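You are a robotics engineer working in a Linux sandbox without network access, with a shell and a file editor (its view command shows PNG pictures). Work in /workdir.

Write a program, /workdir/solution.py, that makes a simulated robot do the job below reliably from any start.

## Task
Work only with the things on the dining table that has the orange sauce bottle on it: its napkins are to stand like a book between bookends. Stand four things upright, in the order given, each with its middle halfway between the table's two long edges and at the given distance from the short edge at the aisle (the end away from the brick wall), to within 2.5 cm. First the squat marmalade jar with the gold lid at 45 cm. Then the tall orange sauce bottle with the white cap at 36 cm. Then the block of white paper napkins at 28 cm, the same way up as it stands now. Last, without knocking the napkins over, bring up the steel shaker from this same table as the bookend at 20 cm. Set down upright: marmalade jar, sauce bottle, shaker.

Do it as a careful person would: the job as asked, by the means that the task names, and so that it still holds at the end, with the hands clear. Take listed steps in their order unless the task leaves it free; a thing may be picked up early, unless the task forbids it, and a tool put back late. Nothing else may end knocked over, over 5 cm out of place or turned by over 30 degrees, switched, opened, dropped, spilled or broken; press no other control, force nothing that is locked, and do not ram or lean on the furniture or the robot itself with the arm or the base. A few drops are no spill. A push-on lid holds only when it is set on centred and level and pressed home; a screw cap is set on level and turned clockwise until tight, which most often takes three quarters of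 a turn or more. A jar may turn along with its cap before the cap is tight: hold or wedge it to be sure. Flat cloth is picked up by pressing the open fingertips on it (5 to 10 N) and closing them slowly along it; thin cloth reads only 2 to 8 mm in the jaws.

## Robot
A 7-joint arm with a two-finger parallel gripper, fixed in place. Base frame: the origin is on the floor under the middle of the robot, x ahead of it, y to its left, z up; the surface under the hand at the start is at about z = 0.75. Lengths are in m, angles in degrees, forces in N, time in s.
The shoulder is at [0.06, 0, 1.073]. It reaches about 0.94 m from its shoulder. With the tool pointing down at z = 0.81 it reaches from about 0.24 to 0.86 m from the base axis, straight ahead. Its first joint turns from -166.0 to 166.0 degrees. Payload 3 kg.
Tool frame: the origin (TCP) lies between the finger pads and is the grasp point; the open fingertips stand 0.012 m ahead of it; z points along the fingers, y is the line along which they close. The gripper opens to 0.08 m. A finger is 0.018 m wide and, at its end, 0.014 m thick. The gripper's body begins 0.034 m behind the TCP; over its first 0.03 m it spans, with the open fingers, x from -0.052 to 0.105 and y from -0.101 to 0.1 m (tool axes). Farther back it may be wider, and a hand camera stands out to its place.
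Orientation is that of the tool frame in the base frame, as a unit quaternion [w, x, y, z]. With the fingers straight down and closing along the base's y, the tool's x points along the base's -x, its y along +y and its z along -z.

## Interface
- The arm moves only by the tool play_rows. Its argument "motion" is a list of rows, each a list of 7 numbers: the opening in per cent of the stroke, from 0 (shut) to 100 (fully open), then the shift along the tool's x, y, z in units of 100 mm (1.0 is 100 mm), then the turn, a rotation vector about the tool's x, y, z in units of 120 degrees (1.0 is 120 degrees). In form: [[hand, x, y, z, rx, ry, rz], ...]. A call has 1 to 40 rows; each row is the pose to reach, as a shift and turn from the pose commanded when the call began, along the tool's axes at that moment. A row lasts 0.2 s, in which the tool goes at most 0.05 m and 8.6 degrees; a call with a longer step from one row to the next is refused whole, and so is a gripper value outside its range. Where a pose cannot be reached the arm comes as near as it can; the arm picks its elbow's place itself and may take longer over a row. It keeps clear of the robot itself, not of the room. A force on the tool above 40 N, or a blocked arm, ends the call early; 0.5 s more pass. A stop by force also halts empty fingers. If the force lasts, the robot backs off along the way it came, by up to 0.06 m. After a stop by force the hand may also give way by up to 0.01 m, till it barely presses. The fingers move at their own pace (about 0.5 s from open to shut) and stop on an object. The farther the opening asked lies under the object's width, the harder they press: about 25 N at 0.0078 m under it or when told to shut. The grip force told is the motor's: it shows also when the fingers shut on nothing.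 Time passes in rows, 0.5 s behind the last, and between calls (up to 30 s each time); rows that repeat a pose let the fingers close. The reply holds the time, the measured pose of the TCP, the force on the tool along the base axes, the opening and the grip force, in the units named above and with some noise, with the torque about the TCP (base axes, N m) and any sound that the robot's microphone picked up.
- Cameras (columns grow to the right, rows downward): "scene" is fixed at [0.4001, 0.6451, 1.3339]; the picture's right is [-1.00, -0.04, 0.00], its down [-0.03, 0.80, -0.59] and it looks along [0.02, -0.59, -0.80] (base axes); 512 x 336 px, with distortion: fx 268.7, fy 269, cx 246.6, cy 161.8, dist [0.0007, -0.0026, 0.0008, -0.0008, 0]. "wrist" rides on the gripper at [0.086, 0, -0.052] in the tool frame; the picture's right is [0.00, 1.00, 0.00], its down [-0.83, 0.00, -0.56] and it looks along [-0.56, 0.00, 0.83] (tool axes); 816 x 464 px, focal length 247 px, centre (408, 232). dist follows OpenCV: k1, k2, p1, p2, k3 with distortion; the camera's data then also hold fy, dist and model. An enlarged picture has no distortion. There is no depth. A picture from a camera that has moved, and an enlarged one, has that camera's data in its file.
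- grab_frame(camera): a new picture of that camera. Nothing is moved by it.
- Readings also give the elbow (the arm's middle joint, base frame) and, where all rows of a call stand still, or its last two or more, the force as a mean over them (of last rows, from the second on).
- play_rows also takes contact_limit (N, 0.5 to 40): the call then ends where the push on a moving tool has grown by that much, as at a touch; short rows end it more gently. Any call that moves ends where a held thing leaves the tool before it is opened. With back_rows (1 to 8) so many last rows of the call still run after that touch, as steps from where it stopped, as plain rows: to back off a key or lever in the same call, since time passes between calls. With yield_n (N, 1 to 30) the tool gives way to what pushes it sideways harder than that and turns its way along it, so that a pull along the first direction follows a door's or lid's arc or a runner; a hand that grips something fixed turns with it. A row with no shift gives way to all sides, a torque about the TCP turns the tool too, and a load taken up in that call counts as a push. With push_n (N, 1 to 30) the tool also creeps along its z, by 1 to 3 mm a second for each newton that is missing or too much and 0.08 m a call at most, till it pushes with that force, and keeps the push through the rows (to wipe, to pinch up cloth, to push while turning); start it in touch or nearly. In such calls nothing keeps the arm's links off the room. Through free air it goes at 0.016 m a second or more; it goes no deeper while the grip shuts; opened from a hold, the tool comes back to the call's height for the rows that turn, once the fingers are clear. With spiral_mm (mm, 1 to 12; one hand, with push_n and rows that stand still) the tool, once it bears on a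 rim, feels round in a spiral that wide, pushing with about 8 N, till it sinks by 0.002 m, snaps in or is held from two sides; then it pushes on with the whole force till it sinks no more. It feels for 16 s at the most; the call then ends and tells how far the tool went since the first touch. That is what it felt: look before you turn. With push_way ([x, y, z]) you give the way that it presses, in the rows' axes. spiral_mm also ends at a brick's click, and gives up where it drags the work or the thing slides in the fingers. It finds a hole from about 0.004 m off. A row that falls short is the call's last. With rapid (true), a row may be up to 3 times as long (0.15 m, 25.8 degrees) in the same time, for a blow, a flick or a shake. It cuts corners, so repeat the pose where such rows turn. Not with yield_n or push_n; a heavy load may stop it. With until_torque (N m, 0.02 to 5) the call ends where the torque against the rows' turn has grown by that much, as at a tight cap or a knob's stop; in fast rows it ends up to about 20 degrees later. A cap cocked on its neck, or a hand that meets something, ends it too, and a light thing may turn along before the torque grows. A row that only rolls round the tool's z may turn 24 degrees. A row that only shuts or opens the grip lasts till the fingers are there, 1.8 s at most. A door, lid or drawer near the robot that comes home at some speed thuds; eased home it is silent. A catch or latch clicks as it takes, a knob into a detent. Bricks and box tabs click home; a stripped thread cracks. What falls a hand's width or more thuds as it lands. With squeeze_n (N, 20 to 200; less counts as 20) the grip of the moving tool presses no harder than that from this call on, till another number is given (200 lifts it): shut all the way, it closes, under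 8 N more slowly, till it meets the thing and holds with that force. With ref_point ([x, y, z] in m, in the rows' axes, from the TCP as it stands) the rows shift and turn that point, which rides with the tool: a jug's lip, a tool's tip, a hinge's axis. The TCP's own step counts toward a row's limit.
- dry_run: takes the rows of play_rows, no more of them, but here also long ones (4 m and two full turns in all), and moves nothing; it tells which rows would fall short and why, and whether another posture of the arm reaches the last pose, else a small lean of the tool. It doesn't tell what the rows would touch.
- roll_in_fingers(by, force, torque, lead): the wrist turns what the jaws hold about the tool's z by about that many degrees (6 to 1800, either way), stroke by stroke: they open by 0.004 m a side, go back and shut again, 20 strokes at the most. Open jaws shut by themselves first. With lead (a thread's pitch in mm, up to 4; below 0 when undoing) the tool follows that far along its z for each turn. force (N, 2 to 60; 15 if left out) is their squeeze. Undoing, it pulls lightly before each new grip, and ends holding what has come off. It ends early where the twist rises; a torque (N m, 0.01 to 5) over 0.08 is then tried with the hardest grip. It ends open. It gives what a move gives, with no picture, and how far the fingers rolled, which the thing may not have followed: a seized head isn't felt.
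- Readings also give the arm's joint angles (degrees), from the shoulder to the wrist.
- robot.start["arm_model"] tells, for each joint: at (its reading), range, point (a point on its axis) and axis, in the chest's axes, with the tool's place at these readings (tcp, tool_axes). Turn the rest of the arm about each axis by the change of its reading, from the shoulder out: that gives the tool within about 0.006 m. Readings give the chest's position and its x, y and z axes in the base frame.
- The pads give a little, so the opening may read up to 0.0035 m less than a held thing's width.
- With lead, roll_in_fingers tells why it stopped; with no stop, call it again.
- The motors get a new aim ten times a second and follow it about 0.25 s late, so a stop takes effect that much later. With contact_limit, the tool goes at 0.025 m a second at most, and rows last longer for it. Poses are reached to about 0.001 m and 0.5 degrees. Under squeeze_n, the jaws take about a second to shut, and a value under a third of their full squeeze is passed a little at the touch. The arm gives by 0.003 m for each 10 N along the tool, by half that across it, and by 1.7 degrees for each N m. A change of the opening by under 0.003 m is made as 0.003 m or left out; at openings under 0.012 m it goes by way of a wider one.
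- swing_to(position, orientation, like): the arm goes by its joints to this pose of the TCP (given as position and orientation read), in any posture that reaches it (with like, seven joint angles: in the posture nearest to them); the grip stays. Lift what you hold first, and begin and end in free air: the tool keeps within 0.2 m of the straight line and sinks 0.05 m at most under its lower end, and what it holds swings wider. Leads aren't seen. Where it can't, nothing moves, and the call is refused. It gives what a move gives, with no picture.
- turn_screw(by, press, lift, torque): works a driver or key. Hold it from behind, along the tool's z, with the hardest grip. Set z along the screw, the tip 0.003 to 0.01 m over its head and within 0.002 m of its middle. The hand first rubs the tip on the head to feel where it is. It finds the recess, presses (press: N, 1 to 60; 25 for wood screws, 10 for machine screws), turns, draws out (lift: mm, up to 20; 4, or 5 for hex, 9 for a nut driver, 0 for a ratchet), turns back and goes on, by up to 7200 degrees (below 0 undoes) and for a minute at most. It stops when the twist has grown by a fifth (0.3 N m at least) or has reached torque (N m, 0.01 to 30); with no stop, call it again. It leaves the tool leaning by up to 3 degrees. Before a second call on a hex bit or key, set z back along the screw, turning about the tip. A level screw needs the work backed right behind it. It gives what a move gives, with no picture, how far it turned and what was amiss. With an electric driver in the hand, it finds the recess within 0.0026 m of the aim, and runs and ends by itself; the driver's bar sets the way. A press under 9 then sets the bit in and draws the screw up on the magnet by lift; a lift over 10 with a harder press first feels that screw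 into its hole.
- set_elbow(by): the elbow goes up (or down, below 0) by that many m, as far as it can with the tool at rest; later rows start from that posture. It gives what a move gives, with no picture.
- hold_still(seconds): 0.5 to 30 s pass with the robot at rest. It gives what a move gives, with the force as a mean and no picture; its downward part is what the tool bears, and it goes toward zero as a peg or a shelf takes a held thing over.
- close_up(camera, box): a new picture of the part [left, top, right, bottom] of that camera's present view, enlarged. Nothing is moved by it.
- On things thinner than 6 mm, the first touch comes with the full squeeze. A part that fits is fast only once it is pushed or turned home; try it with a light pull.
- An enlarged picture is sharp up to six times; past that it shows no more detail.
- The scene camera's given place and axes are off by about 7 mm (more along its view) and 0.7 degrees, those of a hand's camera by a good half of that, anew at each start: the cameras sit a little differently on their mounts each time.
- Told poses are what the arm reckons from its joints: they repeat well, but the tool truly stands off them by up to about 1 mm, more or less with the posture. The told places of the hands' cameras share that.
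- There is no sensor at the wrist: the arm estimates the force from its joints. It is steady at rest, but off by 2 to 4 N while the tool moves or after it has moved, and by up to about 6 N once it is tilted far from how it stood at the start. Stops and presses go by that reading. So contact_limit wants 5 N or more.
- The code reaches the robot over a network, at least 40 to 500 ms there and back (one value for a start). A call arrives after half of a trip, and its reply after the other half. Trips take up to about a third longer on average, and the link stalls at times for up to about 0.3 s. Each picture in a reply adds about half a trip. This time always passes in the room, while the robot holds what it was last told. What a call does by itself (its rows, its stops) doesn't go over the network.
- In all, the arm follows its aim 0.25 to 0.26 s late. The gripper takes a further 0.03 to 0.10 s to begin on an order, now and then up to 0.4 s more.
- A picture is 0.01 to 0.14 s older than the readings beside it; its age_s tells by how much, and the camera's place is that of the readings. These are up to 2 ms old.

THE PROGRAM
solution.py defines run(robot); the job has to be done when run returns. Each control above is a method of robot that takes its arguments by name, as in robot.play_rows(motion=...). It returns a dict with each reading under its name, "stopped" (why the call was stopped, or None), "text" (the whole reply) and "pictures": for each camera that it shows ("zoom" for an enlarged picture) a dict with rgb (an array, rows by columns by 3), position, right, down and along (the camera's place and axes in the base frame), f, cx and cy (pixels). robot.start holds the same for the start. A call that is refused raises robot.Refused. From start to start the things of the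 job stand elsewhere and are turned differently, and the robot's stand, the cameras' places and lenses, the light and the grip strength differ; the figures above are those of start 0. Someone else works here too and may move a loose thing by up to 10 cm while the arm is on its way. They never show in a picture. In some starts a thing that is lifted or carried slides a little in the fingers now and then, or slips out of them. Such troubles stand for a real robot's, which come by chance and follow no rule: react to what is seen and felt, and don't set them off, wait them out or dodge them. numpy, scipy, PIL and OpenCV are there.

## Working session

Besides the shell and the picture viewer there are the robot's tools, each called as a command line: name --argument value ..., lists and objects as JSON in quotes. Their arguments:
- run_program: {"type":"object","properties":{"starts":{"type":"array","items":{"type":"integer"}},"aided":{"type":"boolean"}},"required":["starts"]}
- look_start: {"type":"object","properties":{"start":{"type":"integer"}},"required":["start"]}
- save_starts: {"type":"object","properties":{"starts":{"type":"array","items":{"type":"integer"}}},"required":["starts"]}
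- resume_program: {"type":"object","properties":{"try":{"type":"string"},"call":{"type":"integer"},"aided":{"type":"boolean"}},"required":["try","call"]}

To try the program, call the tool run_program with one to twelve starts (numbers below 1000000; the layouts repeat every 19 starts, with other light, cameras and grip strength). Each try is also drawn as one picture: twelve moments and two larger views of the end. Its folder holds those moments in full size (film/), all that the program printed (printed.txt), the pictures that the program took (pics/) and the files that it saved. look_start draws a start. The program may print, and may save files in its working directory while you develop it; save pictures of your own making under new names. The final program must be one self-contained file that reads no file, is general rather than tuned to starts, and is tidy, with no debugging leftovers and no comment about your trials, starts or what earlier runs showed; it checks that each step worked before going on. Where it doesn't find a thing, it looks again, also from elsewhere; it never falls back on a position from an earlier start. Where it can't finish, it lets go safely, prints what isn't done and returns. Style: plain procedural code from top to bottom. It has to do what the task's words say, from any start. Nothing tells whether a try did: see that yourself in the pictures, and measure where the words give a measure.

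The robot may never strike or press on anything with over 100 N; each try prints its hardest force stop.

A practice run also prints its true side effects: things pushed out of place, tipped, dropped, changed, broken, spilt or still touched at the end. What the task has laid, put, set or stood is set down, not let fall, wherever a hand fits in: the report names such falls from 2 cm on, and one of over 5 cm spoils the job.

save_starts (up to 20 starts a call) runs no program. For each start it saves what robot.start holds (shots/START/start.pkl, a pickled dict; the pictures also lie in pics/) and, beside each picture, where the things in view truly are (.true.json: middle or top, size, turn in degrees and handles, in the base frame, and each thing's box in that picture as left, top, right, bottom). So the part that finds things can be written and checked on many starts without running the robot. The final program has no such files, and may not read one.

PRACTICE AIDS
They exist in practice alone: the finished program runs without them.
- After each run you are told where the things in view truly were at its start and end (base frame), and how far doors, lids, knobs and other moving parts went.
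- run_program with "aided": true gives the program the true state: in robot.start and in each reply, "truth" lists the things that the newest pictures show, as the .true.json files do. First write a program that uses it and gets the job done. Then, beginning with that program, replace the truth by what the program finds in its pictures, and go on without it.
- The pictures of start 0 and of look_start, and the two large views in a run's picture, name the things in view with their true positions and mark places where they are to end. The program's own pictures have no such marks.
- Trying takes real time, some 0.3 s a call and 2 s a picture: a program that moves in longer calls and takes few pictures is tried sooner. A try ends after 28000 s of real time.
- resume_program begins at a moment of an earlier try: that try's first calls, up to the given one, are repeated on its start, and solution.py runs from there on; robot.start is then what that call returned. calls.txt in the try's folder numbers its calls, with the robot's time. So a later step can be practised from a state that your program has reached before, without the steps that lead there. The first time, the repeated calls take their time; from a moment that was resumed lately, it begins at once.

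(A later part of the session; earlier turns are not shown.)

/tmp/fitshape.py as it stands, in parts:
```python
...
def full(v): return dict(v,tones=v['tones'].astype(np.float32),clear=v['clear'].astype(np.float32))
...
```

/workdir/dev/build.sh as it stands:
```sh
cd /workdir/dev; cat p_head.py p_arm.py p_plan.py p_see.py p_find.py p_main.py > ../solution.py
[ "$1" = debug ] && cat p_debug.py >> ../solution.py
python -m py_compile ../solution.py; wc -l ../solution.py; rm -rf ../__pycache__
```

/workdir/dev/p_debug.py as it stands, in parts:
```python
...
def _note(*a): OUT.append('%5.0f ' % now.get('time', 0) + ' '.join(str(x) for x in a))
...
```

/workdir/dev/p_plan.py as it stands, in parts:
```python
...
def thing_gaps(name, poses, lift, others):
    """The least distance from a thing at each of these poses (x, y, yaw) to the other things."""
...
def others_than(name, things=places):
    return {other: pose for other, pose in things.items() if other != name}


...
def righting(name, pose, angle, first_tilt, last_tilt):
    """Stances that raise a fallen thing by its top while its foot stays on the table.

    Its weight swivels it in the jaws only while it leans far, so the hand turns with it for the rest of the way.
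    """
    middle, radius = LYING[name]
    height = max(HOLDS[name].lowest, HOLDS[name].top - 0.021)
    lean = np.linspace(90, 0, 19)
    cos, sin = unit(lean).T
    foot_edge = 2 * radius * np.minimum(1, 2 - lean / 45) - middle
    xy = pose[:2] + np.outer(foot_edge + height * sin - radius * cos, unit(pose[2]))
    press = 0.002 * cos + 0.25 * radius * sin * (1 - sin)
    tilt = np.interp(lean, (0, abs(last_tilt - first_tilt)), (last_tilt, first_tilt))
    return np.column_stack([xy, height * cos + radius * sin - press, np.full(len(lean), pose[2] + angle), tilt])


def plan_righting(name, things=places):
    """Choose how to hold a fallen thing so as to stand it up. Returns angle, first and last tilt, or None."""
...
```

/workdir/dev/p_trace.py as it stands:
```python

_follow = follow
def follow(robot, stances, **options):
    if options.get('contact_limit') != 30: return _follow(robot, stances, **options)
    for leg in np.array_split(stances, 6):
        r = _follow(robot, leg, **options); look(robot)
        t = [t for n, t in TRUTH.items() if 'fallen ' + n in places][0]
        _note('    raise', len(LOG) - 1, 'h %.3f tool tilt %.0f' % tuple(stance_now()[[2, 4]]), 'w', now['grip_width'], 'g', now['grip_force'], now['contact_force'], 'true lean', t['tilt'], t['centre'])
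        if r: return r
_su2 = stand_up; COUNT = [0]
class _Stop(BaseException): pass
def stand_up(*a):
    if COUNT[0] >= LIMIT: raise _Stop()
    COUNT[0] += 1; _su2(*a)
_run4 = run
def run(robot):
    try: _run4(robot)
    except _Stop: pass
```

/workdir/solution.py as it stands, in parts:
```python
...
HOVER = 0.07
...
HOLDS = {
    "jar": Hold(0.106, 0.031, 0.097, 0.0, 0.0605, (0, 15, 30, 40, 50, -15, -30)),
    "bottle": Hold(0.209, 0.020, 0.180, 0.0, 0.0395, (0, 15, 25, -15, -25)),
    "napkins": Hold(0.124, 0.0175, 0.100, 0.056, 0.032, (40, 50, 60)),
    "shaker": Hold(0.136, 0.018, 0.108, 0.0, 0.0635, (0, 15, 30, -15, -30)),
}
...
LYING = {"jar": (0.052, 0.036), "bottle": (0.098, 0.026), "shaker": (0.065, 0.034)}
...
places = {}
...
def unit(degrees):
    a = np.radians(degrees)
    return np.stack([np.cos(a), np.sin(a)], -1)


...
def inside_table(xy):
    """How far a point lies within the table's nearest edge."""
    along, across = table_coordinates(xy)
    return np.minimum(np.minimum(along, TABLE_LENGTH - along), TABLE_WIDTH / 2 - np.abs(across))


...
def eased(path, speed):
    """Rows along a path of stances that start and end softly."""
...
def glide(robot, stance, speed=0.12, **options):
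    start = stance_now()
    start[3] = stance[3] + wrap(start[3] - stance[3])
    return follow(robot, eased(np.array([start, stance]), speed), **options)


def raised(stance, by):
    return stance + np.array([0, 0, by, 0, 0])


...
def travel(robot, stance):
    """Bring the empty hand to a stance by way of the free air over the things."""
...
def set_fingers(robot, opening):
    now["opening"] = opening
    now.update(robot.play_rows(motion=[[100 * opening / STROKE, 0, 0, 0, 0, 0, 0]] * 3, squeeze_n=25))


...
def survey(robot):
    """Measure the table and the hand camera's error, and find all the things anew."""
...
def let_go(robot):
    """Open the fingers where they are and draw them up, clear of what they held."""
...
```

```bash
cd /workdir; cp dev/final_solution.py solution.py; d=$(ls -d runs/*_start230 | tail -1); echo $d; grep -v -E 'clr|search|fruit|obs' $d/out.txt | cut -c1-150
```

```text
runs/030_start230
  279 STANDUP shaker (180, 45, -30) [ 0.165 -0.092] 302.0271370968478 {'name': 'oregano shaker', 'centre': [0.559, 0.257, 0.784], 'size': [0.074, 0.07
  279 PRINT The shaker has fallen over. #2
  314     raise 6 h 0.058 tool tilt 45 w 0.0634 g 21.4 [0.0, 2.2, -0.5] true lean 79 [0.568, 0.254, 0.798]
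  317     raise 7 h 0.089 tool tilt 27 w 0.0634 g 20.5 [-0.3, 1.9, -0.7] true lean 58 [0.579, 0.252, 0.813]
  320     raise 8 h 0.109 tool tilt 6 w 0.0634 g 20.1 [1.1, -0.6, 0.9] true lean 40 [0.572, 0.253, 0.821]
  323     raise 9 h 0.117 tool tilt -6 w 0.0634 g 20.7 [-1.0, 0.8, 6.3] true lean 28 [0.554, 0.258, 0.823]
  325     raise 10 h 0.119 tool tilt -20 w 0.0634 g 20.8 [-2.2, -3.3, 14.7] true lean 14 [0.538, 0.262, 0.821]
  328     raise 11 h 0.114 tool tilt -30 w 0.0632 g 20.5 [-6.2, 2.5, 18.0] true lean 3 [0.525, 0.266, 0.817]
  350 MOVE napkins hd 287 tilt 50 [ 0.292 -0.003] -> [ 0.268 -0.   ]
  384   call 56 STOP stopped in row 17: the force on the tool changed by as much  [-1.8, 1.8, 2.4] h 0.102 w 0.0324
  393 MOVE shaker hd 180 tilt 0 [ 0.146 -0.059] -> [ 0.188 -0.   ]
  425   call 80 STOP stopped in row 18: the force on the tool changed by as much  [-1.0, -0.5, -0.5] h 0.108 w 0.0632
  449 PRINT Done: jar at 45.0 cm, 0.1 cm off the middle. #33
  449 PRINT Done: bottle at 36.0 cm, 0.1 cm off the middle. #33
  449 PRINT Done: napkins at 28.0 cm, 0.3 cm off the middle. #33
  449 PRINT Done: shaker at 20.1 cm, 0.0 cm off the middle. #33
```

```bash
cd /workdir; awk '/^def run\(robot\):/{n++} n>=2' runs/018_start10/solution.py | tail -n +9; for s in 10 11 12 16; do echo == $s; grep -E 'PRINT|STANDUP' runs/018_start$s/out.txt | cut -c1-110 | head -8; done
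```

```text
_follow = follow
def follow(robot, rows, **k):
    if k.get('contact_limit') != 25: return _follow(robot, rows, **k)
    for leg in np.array_split(rows, 6):
        r = _follow(robot, leg, **k); look(robot); _note('  UP', r, stance_now().round(3), now['grip_width'], now['grip_force'], now['contact_force'], [(n, t['tilt'], t['centre']) for n, t in TRUTH.items() if t['tilt'] > 0])
        if r: return r
_first = first_survey
def first_survey(robot):
    _first(robot)
    x = robot.start['position'][0]
    name, way = {0.48: ('bottle', -45), 0.29: ('bottle', 180), 0.17: ('jar', 10), 0.42: ('shaker', -90)}[round(x, 2)]
    d = unit(table['pose'][2] + way); h = HOLDS[name].top - 0.012
    s = np.array([*(places[name][:2] - 0.06 * d), h, table['pose'][2] + (way if abs(way) < 100 else way + 180), 0])
    travel(robot, s); set_fingers(robot, 0.03); glide(robot, s)
    glide(robot, s + np.array([*(0.13 * d), 0, 0, 0]), 0.12); rise(robot); set_fingers(robot, STROKE); survey(robot)
def move(robot, name, plan, wary):
    if all(n in places for n in GOALS): raise robot.Refused('enough')
    _move(robot, name, plan, wary)
== 10
   60 PRINT Giving up: enough. #8
   73 PRINT Not done: jar at 45 cm. #8
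   73 PRINT Not done: bottle at 36 cm. #8
   73 PRINT Not done: napkins at 28 cm. #8
   73 PRINT Not done: shaker at 20 cm. #8
== 11
  115 STANDUP bottle (0, 0) [ 0.148 -0.094] 182.2127488545545 {'name': 'burger sauce bottle', 'centre': [0.44,
  115 PRINT The bottle has fallen over. #14
  197 PRINT Giving up: enough. #26
  210 PRINT Not done: jar at 45 cm. #26
  210 PRINT Not done: bottle at 36 cm. #26
  210 PRINT Not done: napkins at 28 cm. #26
  210 PRINT Not done: shaker at 20 cm. #26
== 12
   99 PRINT Giving up: the bottle cannot be found. #11
  130 PRINT Not done: jar at 45 cm. #11
  130 PRINT Not done: bottle at 36 cm. #11
  130 PRINT Not done: napkins at 28 cm. #11
  130 PRINT Not done: shaker at 20 cm. #11
== 16
   64 PRINT Giving up: enough. #8
   78 PRINT Not done: jar at 45 cm. #8
   78 PRINT Not done: bottle at 36 cm. #8
   78 PRINT Not done: napkins at 28 cm. #8
   78 PRINT Not done: shaker at 20 cm. #8
```

```bash
cd /workdir; python - <<'E'
s=open('dev/p_plan.py').read()
a='''    press = 0.002 * cos + 0.25 * radius * sin * (1 - sin)
    tilt = np.interp(lean, (0, abs(last_tilt - first_tilt)), (last_tilt, first_tilt))
    return np.column_stack([xy, height * cos + radius * sin - press, np.full(len(lean), pose[2] + angle), tilt])
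'''
b='''    tilt = np.interp(lean, (0, abs(last_tilt - first_tilt)), (last_tilt, first_tilt))
    return np.column_stack([xy, (height - 0.001) * cos + radius * sin, np.full(len(lean), pose[2] + angle), tilt])
'''
assert s.count(a)==1; open('dev/p_plan.py','w').write(s.replace(a,b))
E
cat > dev/p_topple.py <<'E'

LIMIT = 8
_first = first_survey
def lay_down(robot, name, rng):
    middle, radius = LYING[name]
    for yaw in rng.permutation(np.arange(0, 360, 20.)):
        p = np.array([*(places[name][:2] + (middle - radius) * unit(yaw)), yaw])
        if name == 'bottle': yaw = places[name][2] + 90 + 180 * (yaw >= 180); p = np.array([*(places[name][:2] + (middle - radius) * unit(yaw)), yaw])
        rest = others_than(name)
        if thing_gaps('fallen ' + name, p[None], 0, rest)[0] < 0.015 or inside_table(p[:2] + 0.09 * unit(yaw)) < 0.04: continue
        plan = plan_righting(name, {**rest, 'fallen ' + name: p})
        if plan is None: continue
        path = righting(name, p, *plan)[::-1]
        _note('LAY', name, plan)
        travel(robot, path[0]); glide(robot, raised(path[0], HOVER)); glide(robot, raised(path[0], 0.001), 0.04)
        set_fingers(robot, HOLDS[name].width - 0.005); _follow(robot, eased(raised(path, 0.001), 0.04), contact_limit=30); let_go(robot); survey(robot)
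        return
    _note('LAY none', name)
ROUNDS = []
def first_survey(robot):
    _first(robot)
    rng = np.random.default_rng(int(1e4 * abs(robot.start['position'][0] + robot.start['position'][1])))
    for name in ('shaker', 'bottle', 'jar'):
        lay_down(robot, name, rng)
        for attempt in range(2):
            if name in places: break
            plan = plan_righting(name)
            if plan is None: _note('no plan'); break
            try: stand_up(robot, name, plan, False)
            except Trouble as t: _note('TROUBLE', t); let_go(robot); survey(robot)
        _note('RESULT', name, name in places)
    raise _Stop()
E
sh dev/build.sh debug; cat dev/p_trace.py dev/p_topple.py >> solution.py; python -m py_compile solution.py; rm -rf __pycache__
```

```text
1076 ../solution.py
```

run_program --starts '[68,69,70,72,74,75]' --aided true

```text
start 68: the program ran to its end; ended at 330 s after 115 calls; force stops 0; side effects: none; picture: runs/031_start68/film.png
truly, at the start (base frame, m): orange marmalade jar middle [0.624, 0.226, 0.801], turned -145.0 degrees; second dining table top [0.7, 0.601, 0.75], turned 45.0 degrees; burger sauce bottle middle [0.522, 0.297, 0.848], turned 135.0 degrees; paper napkins middle [0.396, 0.508, 0.812], turned 135.0 degrees; oregano shaker middle [0.177, 0.417, 0.815], turned 45.0 degrees; burger sauce bottle flip lid middle [0.522, 0.297, 0.95], turned to -0.0 degrees (shut 0.0, open 150.0); lid middle [0.624, 0.226, 0.849], turned -145.0 degrees
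truly, at the end (base frame, m): orange marmalade jar middle [0.651, 0.221, 0.801], turned -146.0 degrees; second dining table top [0.7, 0.601, 0.75], turned 45.0 degrees; burger sauce bottle middle [0.522, 0.301, 0.848], turned 142.0 degrees; paper napkins middle [0.396, 0.508, 0.812], turned 135.0 degrees; oregano shaker middle [0.247, 0.341, 0.815], turned 13.0 degrees; burger sauce bottle flip lid middle [0.523, 0.301, 0.95], turned to -0.0 degrees (shut 0.0, open 150.0); fruit box middle [0.445, 0.686, 0.78], turned 45.0 degrees
truly, parts that move: burger sauce bottle flip lid turns from 0 (shut) to 150 (open) degrees: -0 at the start, -0 to 0.2 on the way, -0 at the end

start 69: the program ran to its end; ended at 290 s after 99 calls; force stops 0; side effects: none; picture: runs/031_start69/film.png
truly, at the start (base frame, m): orange marmalade jar middle [0.72, 0.429, 0.801], turned -130.0 degrees; second dining table top [0.665, 0.636, 0.75], turned 45.0 degrees; burger sauce bottle middle [0.431, 0.325, 0.848], turned 135.0 degrees; paper napkins middle [0.346, 0.462, 0.812], turned 135.0 degrees; oregano shaker middle [0.141, 0.453, 0.815], turned 45.0 degrees; burger sauce bottle flip lid middle [0.431, 0.325, 0.95], turned to -0.0 degrees (shut 0.0, open 150.0)
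truly, at the end (base frame, m): orange marmalade jar middle [0.72, 0.429, 0.801], turned -130.0 degrees; second dining table top [0.665, 0.636, 0.75], turned 45.0 degrees; burger sauce bottle middle [0.422, 0.322, 0.848], turned 139.0 degrees; paper napkins middle [0.346, 0.462, 0.812], turned 135.0 degrees; oregano shaker middle [0.162, 0.467, 0.815], turned 15.0 degrees; burger sauce bottle flip lid middle [0.422, 0.322, 0.95], turned to -0.0 degrees (shut 0.0, open 150.0); fruit box middle [0.41, 0.721, 0.78], turned 45.0 degrees
truly, parts that move: burger sauce bottle flip lid turns from 0 (shut) to 150 (open) degrees: -0 at the start, -0 to 0.1 on the way, -0 at the end

start 70: the program ran to its end; ended at 215 s after 68 calls; force stops 0; side effects: shaker tipped; picture: runs/031_start70/film.png
truly, at the start (base frame, m): orange marmalade jar middle [0.753, 0.481, 0.801], turned -157.0 degrees; second dining table top [0.7, 0.672, 0.75], turned 45.0 degrees; burger sauce bottle middle [0.576, 0.242, 0.848], turned 135.0 degrees; paper napkins middle [0.367, 0.5, 0.812], turned 135.0 degrees; oregano shaker middle [0.177, 0.488, 0.815], turned 45.0 degrees; burger sauce bottle flip lid middle [0.577, 0.243, 0.95], turned to -0.0 degrees (shut 0.0, open 150.0)
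truly, at the end (base frame, m): orange marmalade jar middle [0.753, 0.481, 0.801], turned -157.0 degrees; second dining table top [0.7, 0.672, 0.75], turned 45.0 degrees; burger sauce bottle middle [0.582, 0.247, 0.848], turned 127.0 degrees; paper napkins middle [0.367, 0.5, 0.812], turned 135.0 degrees; oregano shaker middle [0.213, 0.479, 0.784], turned 46.0 degrees; burger sauce bottle flip lid middle [0.583, 0.248, 0.95], turned to -0.0 degrees (shut 0.0, open 150.0); fruit box middle [0.446, 0.757, 0.78], turned 45.0 degrees
truly, parts that move: burger sauce bottle flip lid turns from 0 (shut) to 150 (open) degrees: -0 at the start, -0 to 0.5 on the way, -0 at the end

start 72: the program ran to its end; ended at 267 s after 99 calls; force stops 0; side effects: none; picture: runs/031_start72/film.png
truly, at the start (base frame, m): orange marmalade jar middle [0.646, 0.446, 0.801], turned -33.0 degrees; second dining table top [0.771, 0.601, 0.75], turned 45.0 degrees; burger sauce bottle middle [0.417, 0.236, 0.848], turned 135.0 degrees; paper napkins middle [0.421, 0.37, 0.812], turned 135.0 degrees; oregano shaker middle [0.247, 0.417, 0.815], turned 45.0 degrees; burger sauce bottle flip lid middle [0.417, 0.236, 0.95], turned to -0.0 degrees (shut 0.0, open 150.0)
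truly, at the end (base frame, m): orange marmalade jar middle [0.653, 0.434, 0.801], turned -34.0 degrees; second dining table top [0.771, 0.601, 0.75], turned 45.0 degrees; burger sauce bottle middle [0.417, 0.236, 0.848], turned 135.0 degrees; paper napkins middle [0.421, 0.37, 0.812], turned 135.0 degrees; oregano shaker middle [0.252, 0.413, 0.815], turned 54.0 degrees; burger sauce bottle flip lid middle [0.417, 0.236, 0.95], turned to -0.0 degrees (shut 0.0, open 150.0); lid middle [0.653, 0.434, 0.849], turned -34.0 degrees; fruit box middle [0.516, 0.686, 0.78], turned 45.0 degrees
truly, parts that move: burger sauce bottle flip lid turns from 0 (shut) to 150 (open) degrees: -0 at the start, -0 to -0 on the way, -0 at the end

start 74: the program ran to its end; ended at 154 s after 54 calls; force stops 0; side effects: none; picture: runs/031_start74/film.png
truly, at the start (base frame, m): orange marmalade jar middle [0.751, 0.433, 0.801], turned 122.0 degrees; second dining table top [0.771, 0.672, 0.75], turned 45.0 degrees; burger sauce bottle middle [0.481, 0.273, 0.848], turned 135.0 degrees; paper napkins middle [0.423, 0.457, 0.812], turned 135.0 degrees; oregano shaker middle [0.247, 0.488, 0.815], turned 45.0 degrees; burger sauce bottle flip lid middle [0.481, 0.273, 0.95], turned to -0.0 degrees (shut 0.0, open 150.0)
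truly, at the end (base frame, m): orange marmalade jar middle [0.751, 0.433, 0.801], turned 122.0 degrees; second dining table top [0.771, 0.672, 0.75], turned 45.0 degrees; burger sauce bottle middle [0.476, 0.267, 0.848], turned 127.0 degrees; paper napkins middle [0.423, 0.457, 0.812], turned 135.0 degrees; oregano shaker middle [0.247, 0.488, 0.815], turned 45.0 degrees; burger sauce bottle flip lid middle [0.477, 0.268, 0.95], turned to -0.0 degrees (shut 0.0, open 150.0); lid middle [0.751, 0.433, 0.849], turned 122.0 degrees; fruit box middle [0.516, 0.757, 0.78], turned 45.0 degrees
truly, parts that move: burger sauce bottle flip lid turns from 0 (shut) to 150 (open) degrees: -0 at the start, -0 to 0.2 on the way, -0 at the end

start 75: the program ran to its end; ended at 18 s after 9 calls; force stops 0; side effects: none; picture: runs/031_start75/film.png
truly, at the start (base frame, m): orange marmalade jar middle [0.55, 0.204, 0.801], turned -69.0 degrees; second dining table top [0.735, 0.566, 0.75], turned 45.0 degrees; burger sauce bottle middle [0.479, 0.117, 0.848], turned 135.0 degrees; paper napkins middle [0.351, 0.353, 0.812], turned 135.0 degrees; oregano shaker middle [0.212, 0.382, 0.815], turned 45.0 degrees; burger sauce bottle flip lid middle [0.479, 0.117, 0.95], turned to -0.0 degrees (shut 0.0, open 150.0); lid middle [0.55, 0.204, 0.849], turned -69.0 degrees; fruit box middle [0.481, 0.651, 0.78], turned 45.0 degrees
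truly, at the end (base frame, m): orange marmalade jar middle [0.55, 0.204, 0.801], turned -69.0 degrees; second dining table top [0.735, 0.566, 0.75], turned 45.0 degrees; burger sauce bottle middle [0.479, 0.117, 0.848], turned 135.0 degrees; paper napkins middle [0.351, 0.353, 0.812], turned 135.0 degrees; oregano shaker middle [0.212, 0.382, 0.815], turned 45.0 degrees; burger sauce bottle flip lid middle [0.479, 0.117, 0.95], turned to -0.0 degrees (shut 0.0, open 150.0); lid middle [0.55, 0.204, 0.849], turned -69.0 degrees; fruit box middle [0.481, 0.651, 0.78], turned 45.0 degrees
truly, parts that move: burger sauce bottle flip lid turns from 0 (shut) to 150 (open) degrees: -0 at the start, -0 to -0 on the way, -0 at the end
```

```bash
cd /workdir; cp dev/final_solution.py solution.py; for d in runs/031_*; do echo == $d; grep -v -E 'clr|search|fruit|obs|has fallen|table|near' $d/out.txt | awk '/raise/{n++; if (n%6!=0 && n%6!=3) next} !/raise/{n=0} {print}' | sed -e "s/{'name.*//" | cut -c1-130; done
```

```text
== runs/031_start68
   19 LAY shaker (0, 0, 60)
   40   call 14 STOP stopped in row 16: the held thing left the tool; the command [0.8, -1.5, 0.5] h 0.097 w 0.0574
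   68 STANDUP shaker (0, 0, 60) [0.098 0.111] 256.34604818333776 
  114     raise 14 h 0.112 tool tilt 23 w 0.0634 g 22.1 [1.0, -1.5, 2.4] true lean 34 [0.269, 0.305, 0.822]
  123     raise 17 h 0.115 tool tilt 60 w 0.0634 g 22.5 [0.9, -0.7, -0.8] true lean 3 [0.246, 0.344, 0.817]
  144 RESULT shaker True
  144 LAY bottle (0, 0, 60)
  198 STANDUP bottle (0, 0, 60) [ 0.199 -0.092] 184.66250557146088 
  249     raise 29 h 0.158 tool tilt 19 w 0.0395 g 21.7 [-1.1, -1.4, -0.4] true lean 42 [0.476, 0.246, 0.837]
  261     raise 32 h 0.189 tool tilt 60 w 0.0395 g 22.1 [0.2, 0.6, 11.7] true lean 1 [0.521, 0.299, 0.848]
  282 RESULT bottle True
  282 LAY jar (180, 15, -15)
  304   call 105 STOP stopped in row 16: the force on the tool changed by as much  [0.7, 0.0, -1.6] h 0.094 w 0.0612
  330 RESULT jar True
== runs/031_start69
   20 LAY shaker (0, 0, 60)
   72 STANDUP shaker (0, 0, 60) [0.129 0.209] 270.4934288919011 
  118     raise 14 h 0.112 tool tilt 23 w 0.0629 g 19.1 [1.3, -0.1, 0.0] true lean 34 [0.189, 0.435, 0.822]
  127     raise 17 h 0.116 tool tilt 60 w 0.0629 g 18.5 [1.0, -5.2, 7.1] true lean 3 [0.157, 0.469, 0.817]
  149 RESULT shaker True
  149 LAY bottle (180, 15, -30)
  206 STANDUP bottle (180, 15, -15) [ 0.294 -0.055] -1.4312752050616382 
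  256     raise 29 h 0.157 tool tilt 15 w 0.0394 g 25.3 [3.8, 0.1, -1.0] true lean 43 [0.48, 0.376, 0.837]
  268     raise 32 h 0.192 tool tilt -15 w 0.0394 g 25.2 [0.6, 0.6, 16.2] true lean 4 [0.427, 0.327, 0.849]
  290 RESULT bottle True
  290 LAY none jar
  290 RESULT jar True
== runs/031_start70
   16 LAY shaker (0, 0, 60)
   66 no plan
   66 RESULT shaker False
   66 LAY bottle (0, 0, 45)
  129 STANDUP bottle (0, 0, 45) [ 0.147 -0.215] 179.31621988121913 
  185     raise 17 h 0.158 tool tilt 3 w 0.0394 g 19.1 [-1.7, -2.8, 0.8] true lean 44 [0.528, 0.194, 0.836]
  196     raise 20 h 0.192 tool tilt 45 w 0.0394 g 18.9 [-0.3, 0.9, 25.2] true lean 2 [0.579, 0.244, 0.848]
  215 RESULT bottle True
  215 LAY none jar
  215 RESULT jar True
== runs/031_start72
   19 LAY shaker (180, 45, -15)
   69 STANDUP shaker (180, 45, -15) [0.142 0.242] 17.466142652540825 
  112     raise 14 h 0.111 tool tilt 22 w 0.0629 g 21.9 [0.3, 0.6, -4.3] true lean 38 [0.274, 0.455, 0.821]
  120     raise 17 h 0.117 tool tilt -15 w 0.0629 g 21.6 [-2.9, -1.2, 11.0] true lean 1 [0.253, 0.414, 0.816]
  141 RESULT shaker True
  141 LAY none bottle
  141 RESULT bottle True
  141 LAY jar (180, 15, -45)
  194 STANDUP jar (180, 15, -45) [ 0.412 -0.007] 74.30601825192122 
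  237     raise 29 h 0.100 tool tilt -9 w 0.06 g 25.3 [-1.8, 0.8, -7.0] true lean 44 [0.628, 0.473, 0.814]
  245     raise 32 h 0.101 tool tilt -45 w 0.0601 g 25.1 [-1.3, -2.7, 7.9] true lean 7 [0.647, 0.44, 0.804]
  266 RESULT jar True
== runs/031_start74
   18 LAY none shaker
   18 RESULT shaker True
   18 LAY bottle (180, 15, -30)
   72 STANDUP bottle (180, 15, -30) [ 0.191 -0.077] -0.0711137064355043 
  122     raise 14 h 0.157 tool tilt 12 w 0.0394 g 20.0 [1.2, -0.5, -2.2] true lean 44 [0.53, 0.32, 0.836]
  133     raise 17 h 0.192 tool tilt -30 w 0.0394 g 19.5 [0.0, -2.1, 20.7] true lean 2 [0.48, 0.271, 0.848]
  153 RESULT bottle True
  153 LAY none jar
  153 RESULT jar True
== runs/031_start75
   18 LAY none shaker
   18 RESULT shaker True
   18 LAY none bottle
   18 RESULT bottle True
   18 LAY none jar
   18 RESULT jar True
```

```bash
cd /workdir; sh dev/build.sh; diff dev/final_solution.py solution.py; cp dev/final_solution.py dev/final_v1.py; cp solution.py dev/final_solution.py; awk 'length>120' solution.py; grep -n -E 'open\(|pickle|truth|_note|json' solution.py
```

```text
1014 ../solution.py
361,362c361,365
< def righting(name, pose, angle, tilt):
<     """Stances that raise a fallen thing by its top, which swivels in the jaws while its foot stays on the table."""
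---
> def righting(name, pose, angle, first_tilt, last_tilt):
>     """Stances that raise a fallen thing by its top while its foot stays on the table.
> 
>     Its weight swivels it in the jaws only while it leans far, so the hand turns with it for the rest of the way.
>     """
369,370c372,373
<     press = 0.002 * cos + 0.25 * radius * sin * (1 - sin)
<     return np.column_stack([xy, height * cos + radius * sin - press, np.tile([pose[2] + angle, tilt], (len(lean), 1))])
---
>     tilt = np.interp(lean, (0, abs(last_tilt - first_tilt)), (last_tilt, first_tilt))
>     return np.column_stack([xy, (height - 0.001) * cos + radius * sin, np.full(len(lean), pose[2] + angle), tilt])
374,378c377,384
<     """Choose how to hold a fallen thing so as to stand it up. Returns angle and tilt, or None."""
<     shape, plans = "fallen " + name, [(180, 15), (180, 30), (0, 0), (0, -15)]
<     others = others_than(shape, things)
<     costs = [rate(righting(name, things[shape], *plan), release_opening(name), others)[0].sum() for plan in plans]
<     return plans[np.argmin(costs)] if np.isfinite(min(costs)) else None
---
>     """Choose how to hold a fallen thing so as to stand it up. Returns angle, first and last tilt, or None."""
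>     shape = "fallen " + name
>     plans = [(180, first, last) for first in (15, 30, 45) for last in (-15, -30, -45)]
>     plans += [(0, 0, last) for last in (30, 45, 60)]
>     stances = np.vstack([righting(name, things[shape], *plan) for plan in plans])
>     costs = rate(stances, release_opening(name), others_than(shape, things))[0].reshape(len(plans), -1).mean(1)
>     costs += [((90 - abs(last - first)) / 20) ** 2 for _, first, last in plans]
>     return plans[costs.argmin()] if np.isfinite(costs.min()) else None
```

run_program --starts '[400,401,402,403,404,405,406,407,408,409]' --aided false

```text
start 400: the program ran to its end; ended at 312 s after 167 calls; force stops 0; side effects: none; picture: runs/032_start400/film.png
truly, at the start (base frame, m): orange marmalade jar middle [0.693, 0.334, 0.801], turned -159.0 degrees; second dining table top [0.736, 0.636, 0.75], turned 45.0 degrees; burger sauce bottle middle [0.625, 0.239, 0.848], turned 135.0 degrees; paper napkins middle [0.368, 0.551, 0.812], turned 135.0 degrees; oregano shaker middle [0.212, 0.453, 0.815], turned 45.0 degrees; burger sauce bottle flip lid middle [0.625, 0.239, 0.95], turned to -0.0 degrees (shut 0.0, open 150.0)
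truly, at the end (base frame, m): orange marmalade jar middle [0.616, 0.514, 0.801], turned -160.0 degrees; second dining table top [0.736, 0.636, 0.75], turned 45.0 degrees; burger sauce bottle middle [0.551, 0.449, 0.848], turned 136.0 degrees; paper napkins middle [0.496, 0.394, 0.812], turned 135.0 degrees; oregano shaker middle [0.438, 0.339, 0.815], turned 45.0 degrees; burger sauce bottle flip lid middle [0.552, 0.45, 0.95], turned to -0.0 degrees (shut 0.0, open 150.0); lid middle [0.616, 0.514, 0.849], turned -160.0 degrees; fruit box middle [0.481, 0.721, 0.78], turned 45.0 degrees
truly, parts that move: burger sauce bottle flip lid turns from 0 (shut) to 150 (open) degrees: -0 at the start, -0 to -0 on the way, -0 at the end
Looking again: the napkins is not where it was.
Looking again: the napkins is not where it was.
Done: jar at 45.0 cm, 0.2 cm off the middle.
Done: bottle at 35.8 cm, 0.1 cm off the middle.
Done: napkins at 28.0 cm, 0.2 cm off the middle.
Done: shaker at 20.0 cm, 0.0 cm off the middle.

start 401: the program ran to its end; ended at 250 s after 142 calls; force stops 0; side effects: none; picture: runs/032_start401/film.png
truly, at the start (base frame, m): orange marmalade jar middle [0.603, 0.394, 0.801], turned 48.0 degrees; second dining table top [0.806, 0.636, 0.75], turned 45.0 degrees; burger sauce bottle middle [0.634, 0.197, 0.848], turned 135.0 degrees; paper napkins middle [0.486, 0.521, 0.812], turned 135.0 degrees; oregano shaker middle [0.283, 0.452, 0.815], turned 45.0 degrees
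truly, at the end (base frame, m): orange marmalade jar middle [0.687, 0.515, 0.801], turned 78.0 degrees; second dining table top [0.806, 0.636, 0.75], turned 45.0 degrees; burger sauce bottle middle [0.623, 0.452, 0.848], turned 135.0 degrees; paper napkins middle [0.566, 0.395, 0.812], turned 135.0 degrees; oregano shaker middle [0.511, 0.339, 0.815], turned 45.0 degrees; burger sauce bottle flip lid middle [0.623, 0.452, 0.95], turned to -0.0 degrees (shut 0.0, open 150.0); lid middle [0.687, 0.515, 0.849], turned 78.0 degrees; fruit box middle [0.552, 0.721, 0.78], turned 45.0 degrees
truly, parts that move: burger sauce bottle flip lid turns from 0 (shut) to 150 (open) degrees: -0 at the start, -0 to -0 on the way, -0 at the end
Done: jar at 45.0 cm, 0.1 cm off the middle.
Done: bottle at 36.0 cm, 0.1 cm off the middle.
Done: napkins at 28.0 cm, 0.1 cm off the middle.
Done: shaker at 20.1 cm, 0.1 cm off the middle.

start 402: the program ran to its end; ended at 260 s after 138 calls; force stops 0; side effects: none; picture: runs/032_start402/film.png
truly, at the start (base frame, m): orange marmalade jar middle [0.574, 0.441, 0.801], turned 114.0 degrees; second dining table top [0.735, 0.636, 0.75], turned 45.0 degrees; burger sauce bottle middle [0.501, 0.173, 0.848], turned 135.0 degrees; paper napkins middle [0.424, 0.436, 0.812], turned 135.0 degrees; oregano shaker middle [0.212, 0.453, 0.815], turned 45.0 degrees; burger sauce bottle flip lid middle [0.502, 0.173, 0.95], turned to -0.0 degrees (shut 0.0, open 150.0); lid middle [0.574, 0.441, 0.849], turned 114.0 degrees
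truly, at the end (base frame, m): orange marmalade jar middle [0.615, 0.516, 0.801], turned 115.0 degrees; second dining table top [0.735, 0.636, 0.75], turned 45.0 degrees; burger sauce bottle middle [0.552, 0.452, 0.848], turned 134.0 degrees; paper napkins middle [0.495, 0.396, 0.812], turned 135.0 degrees; oregano shaker middle [0.439, 0.339, 0.815], turned 45.0 degrees; burger sauce bottle flip lid middle [0.552, 0.452, 0.95], turned to -0.0 degrees (shut 0.0, open 150.0); lid middle [0.615, 0.516, 0.849], turned 115.0 degrees; fruit box middle [0.481, 0.721, 0.78], turned 45.0 degrees
truly, parts that move: burger sauce bottle flip lid turns from 0 (shut) to 150 (open) degrees: -0 at the start, -0 to -0 on the way, -0 at the end
Done: jar at 45.0 cm, 0.0 cm off the middle.
Done: bottle at 36.0 cm, 0.1 cm off the middle.
Done: napkins at 28.0 cm, 0.1 cm off the middle.
Done: shaker at 20.1 cm, 0.1 cm off the middle.

start 403: the program ran to its end; ended at 233 s after 132 calls; force stops 0; side effects: none; picture: runs/032_start403/film.png
truly, at the start (base frame, m): orange marmalade jar middle [0.648, 0.393, 0.801], turned -44.0 degrees; second dining table top [0.771, 0.601, 0.75], turned 45.0 degrees; burger sauce bottle middle [0.482, 0.284, 0.848], turned 135.0 degrees; paper napkins middle [0.425, 0.426, 0.812], turned 135.0 degrees; oregano shaker middle [0.247, 0.417, 0.815], turned 45.0 degrees; burger sauce bottle flip lid middle [0.482, 0.284, 0.95], turned to -0.0 degrees (shut 0.0, open 150.0); lid middle [0.648, 0.393, 0.849], turned -45.0 degrees
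truly, at the end (base frame, m): orange marmalade jar middle [0.649, 0.481, 0.801], turned -44.0 degrees; second dining table top [0.771, 0.601, 0.75], turned 45.0 degrees; burger sauce bottle middle [0.585, 0.418, 0.848], turned 134.0 degrees; paper napkins middle [0.529, 0.359, 0.812], turned 134.0 degrees; oregano shaker middle [0.472, 0.305, 0.815], turned 52.0 degrees; burger sauce bottle flip lid middle [0.586, 0.418, 0.95], turned to -0.0 degrees (shut 0.0, open 150.0); lid middle [0.649, 0.481, 0.849], turned -44.0 degrees; fruit box middle [0.516, 0.686, 0.78], turned 45.0 degrees
truly, parts that move: burger sauce bottle flip lid turns from 0 (shut) to 150 (open) degrees: -0 at the start, -0 to -0 on the way, -0 at the end
Done: jar at 45.0 cm, 0.1 cm off the middle.
Done: bottle at 36.0 cm, 0.1 cm off the middle.
Done: napkins at 27.9 cm, 0.0 cm off the middle.
Done: shaker at 20.1 cm, 0.2 cm off the middle.

start 404: the program ran to its end; ended at 231 s after 143 calls; force stops 0; side effects: none; picture: runs/032_start404/film.png
truly, at the start (base frame, m): orange marmalade jar middle [0.704, -0.169, 0.801], turned -13.0 degrees; second dining table top [1.02, -0.12, 0.75], turned 0.0 degrees; burger sauce bottle middle [0.561, -0.306, 0.848], turned 90.0 degrees; paper napkins middle [0.699, 0.017, 0.812], turned 90.0 degrees; oregano shaker middle [0.52, 0.12, 0.815], turned 0.0 degrees; burger sauce bottle flip lid middle [0.561, -0.306, 0.95], turned to -0.0 degrees (shut 0.0, open 150.0); lid middle [0.704, -0.169, 0.849], turned -13.0 degrees
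truly, at the end (base frame, m): orange marmalade jar middle [0.852, -0.122, 0.801], turned -12.0 degrees; second dining table top [1.02, -0.12, 0.75], turned 0.0 degrees; burger sauce bottle middle [0.76, -0.12, 0.848], turned 89.0 degrees; paper napkins middle [0.68, -0.12, 0.812], turned 90.0 degrees; oregano shaker middle [0.602, -0.12, 0.815], turned 0.0 degrees; burger sauce bottle flip lid middle [0.761, -0.12, 0.95], turned to -0.0 degrees (shut 0.0, open 150.0); lid middle [0.852, -0.122, 0.849], turned -12.0 degrees; fruit box middle [0.9, 0.12, 0.78], turned 0.0 degrees
truly, parts that move: burger sauce bottle flip lid turns from 0 (shut) to 150 (open) degrees: -0 at the start, -0 to -0 on the way, -0 at the end
Done: jar at 45.2 cm, 0.1 cm off the middle.
Done: bottle at 36.0 cm, 0.0 cm off the middle.
Done: napkins at 28.1 cm, 0.0 cm off the middle.
Done: shaker at 20.2 cm, 0.1 cm off the middle.

start 405: the program ran to its end; ended at 299 s after 173 calls; force stops 0; side effects: none; picture: runs/032_start405/film.png
truly, at the start (base frame, m): orange marmalade jar middle [0.623, 0.337, 0.801], turned 22.0 degrees; second dining table top [0.7, 0.672, 0.75], turned 45.0 degrees; burger sauce bottle middle [0.372, 0.256, 0.848], turned 135.0 degrees; paper napkins middle [0.435, 0.374, 0.812], turned 135.0 degrees; oregano shaker middle [0.177, 0.488, 0.815], turned 45.0 degrees; burger sauce bottle flip lid middle [0.372, 0.256, 0.95], turned to -0.0 degrees (shut 0.0, open 150.0)
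truly, at the end (base frame, m): orange marmalade jar middle [0.58, 0.551, 0.801], turned 22.0 degrees; second dining table top [0.7, 0.672, 0.75], turned 45.0 degrees; burger sauce bottle middle [0.515, 0.489, 0.848], turned 136.0 degrees; paper napkins middle [0.459, 0.432, 0.812], turned 135.0 degrees; oregano shaker middle [0.403, 0.373, 0.815], turned 46.0 degrees; burger sauce bottle flip lid middle [0.515, 0.489, 0.95], turned to -0.0 degrees (shut 0.0, open 150.0); lid middle [0.58, 0.551, 0.849], turned 22.0 degrees; fruit box middle [0.446, 0.757, 0.78], turned 45.0 degrees
truly, parts that move: burger sauce bottle flip lid turns from 0 (shut) to 150 (open) degrees: -0 at the start, -0 to 0.4 on the way, -0 at the end
Carrying the bottle is broken off.
Done: jar at 45.0 cm, 0.0 cm off the middle.
Done: bottle at 35.9 cm, 0.2 cm off the middle.
Done: napkins at 28.0 cm, 0.1 cm off the middle.
Done: shaker at 19.9 cm, 0.1 cm off the middle.

start 406: the program ran to its end; ended at 238 s after 146 calls; force stops 0; side effects: none; picture: runs/032_start406/film.png
truly, at the start (base frame, m): orange marmalade jar middle [0.621, 0.257, 0.801], turned -124.0 degrees; second dining table top [0.7, 0.601, 0.75], turned 45.0 degrees; burger sauce bottle middle [0.433, 0.26, 0.848], turned 135.0 degrees; paper napkins middle [0.388, 0.407, 0.812], turned 135.0 degrees; oregano shaker middle [0.177, 0.417, 0.815], turned 45.0 degrees; burger sauce bottle flip lid middle [0.433, 0.26, 0.95], turned to -0.0 degrees (shut 0.0, open 150.0)
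truly, at the end (base frame, m): orange marmalade jar middle [0.58, 0.481, 0.801], turned -123.0 degrees; second dining table top [0.7, 0.601, 0.75], turned 45.0 degrees; burger sauce bottle middle [0.514, 0.416, 0.848], turned 138.0 degrees; paper napkins middle [0.461, 0.361, 0.812], turned 135.0 degrees; oregano shaker middle [0.403, 0.303, 0.815], turned 56.0 degrees; burger sauce bottle flip lid middle [0.514, 0.416, 0.95], turned to -0.0 degrees (shut 0.0, open 150.0); lid middle [0.58, 0.481, 0.849], turned -123.0 degrees; fruit box middle [0.446, 0.686, 0.78], turned 45.0 degrees
truly, parts that move: burger sauce bottle flip lid turns from 0 (shut) to 150 (open) degrees: -0 at the start, -0 to -0 on the way, -0 at the end
Done: jar at 45.0 cm, 0.0 cm off the middle.
Done: bottle at 35.7 cm, 0.1 cm off the middle.
Done: napkins at 28.1 cm, 0.1 cm off the middle.
Done: shaker at 19.9 cm, 0.0 cm off the middle.

start 407: the program ran to its end; ended at 322 s after 183 calls; force stops 0; side effects: none; picture: runs/032_start407/film.png
truly, at the start (base frame, m): orange marmalade jar middle [0.745, 0.385, 0.801], turned -42.0 degrees; second dining table top [0.771, 0.601, 0.75], turned 45.0 degrees; burger sauce bottle middle [0.558, 0.138, 0.848], turned 135.0 degrees; paper napkins middle [0.431, 0.4, 0.812], turned 135.0 degrees; oregano shaker middle [0.248, 0.417, 0.815], turned 45.0 degrees
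truly, at the end (base frame, m): orange marmalade jar middle [0.65, 0.481, 0.801], turned -42.0 degrees; second dining table top [0.771, 0.601, 0.75], turned 45.0 degrees; burger sauce bottle middle [0.588, 0.417, 0.848], turned 134.0 degrees; paper napkins middle [0.531, 0.359, 0.812], turned 135.0 degrees; oregano shaker middle [0.473, 0.305, 0.815], turned 45.0 degrees; burger sauce bottle flip lid middle [0.588, 0.418, 0.95], turned to -0.0 degrees (shut 0.0, open 150.0); lid middle [0.65, 0.481, 0.849], turned -42.0 degrees; fruit box middle [0.516, 0.686, 0.78], turned 45.0 degrees
truly, parts that move: burger sauce bottle flip lid turns from 0 (shut) to 150 (open) degrees: -0 at the start, -0 to -0 on the way, -0 at the end
Carrying the shaker is broken off.
Done: jar at 45.0 cm, 0.0 cm off the middle.
Done: bottle at 36.1 cm, 0.1 cm off the middle.
Done: napkins at 27.9 cm, 0.2 cm off the middle.
Done: shaker at 20.1 cm, 0.0 cm off the middle.

start 408: the program ran to its end; ended at 257 s after 136 calls; force stops 0; side effects: none; picture: runs/032_start408/film.png
truly, at the start (base frame, m): orange marmalade jar middle [0.749, 0.351, 0.801], turned 40.0 degrees; second dining table top [0.771, 0.601, 0.75], turned 45.0 degrees; burger sauce bottle middle [0.537, 0.219, 0.848], turned 135.0 degrees; paper napkins middle [0.455, 0.405, 0.812], turned 135.0 degrees; oregano shaker middle [0.248, 0.417, 0.815], turned 45.0 degrees; burger sauce bottle flip lid middle [0.538, 0.219, 0.95], turned to -0.0 degrees (shut 0.0, open 150.0); lid middle [0.749, 0.351, 0.849], turned 40.0 degrees
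truly, at the end (base frame, m): orange marmalade jar middle [0.652, 0.481, 0.801], turned 40.0 degrees; second dining table top [0.771, 0.601, 0.75], turned 45.0 degrees; burger sauce bottle middle [0.586, 0.416, 0.848], turned 138.0 degrees; paper napkins middle [0.531, 0.36, 0.812], turned 135.0 degrees; oregano shaker middle [0.473, 0.303, 0.815], turned 45.0 degrees; burger sauce bottle flip lid middle [0.587, 0.416, 0.95], turned to -0.0 degrees (shut 0.0, open 150.0); lid middle [0.652, 0.481, 0.849], turned 40.0 degrees; fruit box middle [0.516, 0.686, 0.78], turned 45.0 degrees
truly, parts that move: burger sauce bottle flip lid turns from 0 (shut) to 150 (open) degrees: -0 at the start, -0 to -0 on the way, -0 at the end
Done: jar at 45.2 cm, 0.0 cm off the middle.
Done: bottle at 35.8 cm, 0.1 cm off the middle.
Done: napkins at 28.0 cm, 0.1 cm off the middle.
Done: shaker at 20.0 cm, 0.0 cm off the middle.

start 409: the program ran to its end; ended at 274 s after 156 calls; force stops 0; side effects: none; picture: runs/032_start409/film.png
truly, at the start (base frame, m): orange marmalade jar middle [0.655, 0.365, 0.801], turned 163.0 degrees; second dining table top [0.771, 0.601, 0.75], turned 45.0 degrees; burger sauce bottle middle [0.604, 0.27, 0.848], turned 135.0 degrees; paper napkins middle [0.48, 0.505, 0.812], turned 135.0 degrees; oregano shaker middle [0.248, 0.417, 0.815], turned 45.0 degrees
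truly, at the end (base frame, m): orange marmalade jar middle [0.647, 0.481, 0.801], turned 147.0 degrees; second dining table top [0.771, 0.601, 0.75], turned 45.0 degrees; burger sauce bottle middle [0.591, 0.419, 0.848], turned 133.0 degrees; paper napkins middle [0.53, 0.364, 0.812], turned 135.0 degrees; oregano shaker middle [0.475, 0.307, 0.815], turned 45.0 degrees; burger sauce bottle flip lid middle [0.591, 0.419, 0.95], turned to -0.0 degrees (shut 0.0, open 150.0); lid middle [0.647, 0.481, 0.849], turned 147.0 degrees; fruit box middle [0.516, 0.686, 0.78], turned 45.0 degrees
truly, parts that move: burger sauce bottle flip lid turns from 0 (shut) to 150 (open) degrees: -0 at the start, -0 to 0.3 on the way, -0 at the end
Carrying the bottle is broken off.
Done: jar at 44.7 cm, 0.2 cm off the middle.
Done: bottle at 36.4 cm, 0.2 cm off the middle.
Done: napkins at 28.2 cm, 0.2 cm off the middle.
Done: shaker at 20.3 cm, 0.1 cm off the middle.
```

```bash
cd /workdir; cat /tmp/chk.py; ls; ls -d */032* 2>/dev/null; cmp solution.py dev/final_solution.py && echo same
```

```text
import numpy as np, cv2, glob
R={214:((1.02,-0.12,0),[(0.847,-0.118),(0.759,-0.119),(0.679,-0.119),(0.6,-0.119)]),
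215:((0.7,0.672,45),[(0.58,0.553),(0.516,0.488),(0.462,0.432),(0.403,0.376)]),
216:((0.7,0.601,45),[(0.581,0.481),(0.516,0.416),(0.46,0.36),(0.403,0.304)]),
217:((0.771,0.601,45),[(0.65,0.481),(0.587,0.416),(0.531,0.359),(0.473,0.305)]),
218:((0.771,0.601,45),[(0.648,0.481),(0.588,0.418),(0.528,0.363),(0.475,0.305)]),
219:((0.771,0.601,45),[(0.65,0.481),(0.589,0.417),(0.532,0.36),(0.475,0.304)]),
220:((0.7,0.601,45),[(0.582,0.481),(0.518,0.418),(0.46,0.36),(0.404,0.304)]),
221:((0.665,0.636,45),[(0.546,0.514),(0.48,0.452),(0.425,0.394),(0.368,0.339)]),
222:((0.7,0.672,45),[(0.579,0.55),(0.516,0.488),(0.46,0.432),(0.404,0.376)]),
223:((0.771,0.601,45),[(0.651,0.48),(0.586,0.416),(0.531,0.36),(0.473,0.303)])}
M=np.array([-.177,-.267,-.3465,-.427]); G=np.array([.45,.36,.28,.2]); w=[];v=[]
for s,((x,y,a),P) in R.items():
    a=np.radians(a); d=np.array(P)-(x,y); u=d@(np.cos(a),np.sin(a)); c=d@(-np.sin(a),np.cos(a))
    print(s,'vs marks',(1000*(u-M)).round(),'vs seen edge',(1000*(u+.608-G)).round(),'across',(1000*c).round())
    w.append(np.hypot(u-M,c).max()); v.append(np.hypot(u+.608-G,c).max())
print('worst mm',1000*max(w),1000*max(v))
ims=[]
for s in R:
    im=cv2.imread(f'runs/021_start{s}/film.png')[600:,640:]; cv2.putText(im,str(s),(10,45),0,0.9,(0,0,255),2); ims.append(cv2.resize(im,(512,320),interpolation=cv2.INTER_AREA))
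ims+=[0*ims[0]]*2
cv2.imwrite('/tmp/ends.png',np.vstack([np.hstack(ims[i:i+3]) for i in range(0,12,3)]))
dev
pics
runs
shots
solution.py
start0
runs/032_start400
runs/032_start401
runs/032_start402
runs/032_start403
runs/032_start404
runs/032_start405
runs/032_start406
runs/032_start407
runs/032_start408
runs/032_start409
same
```

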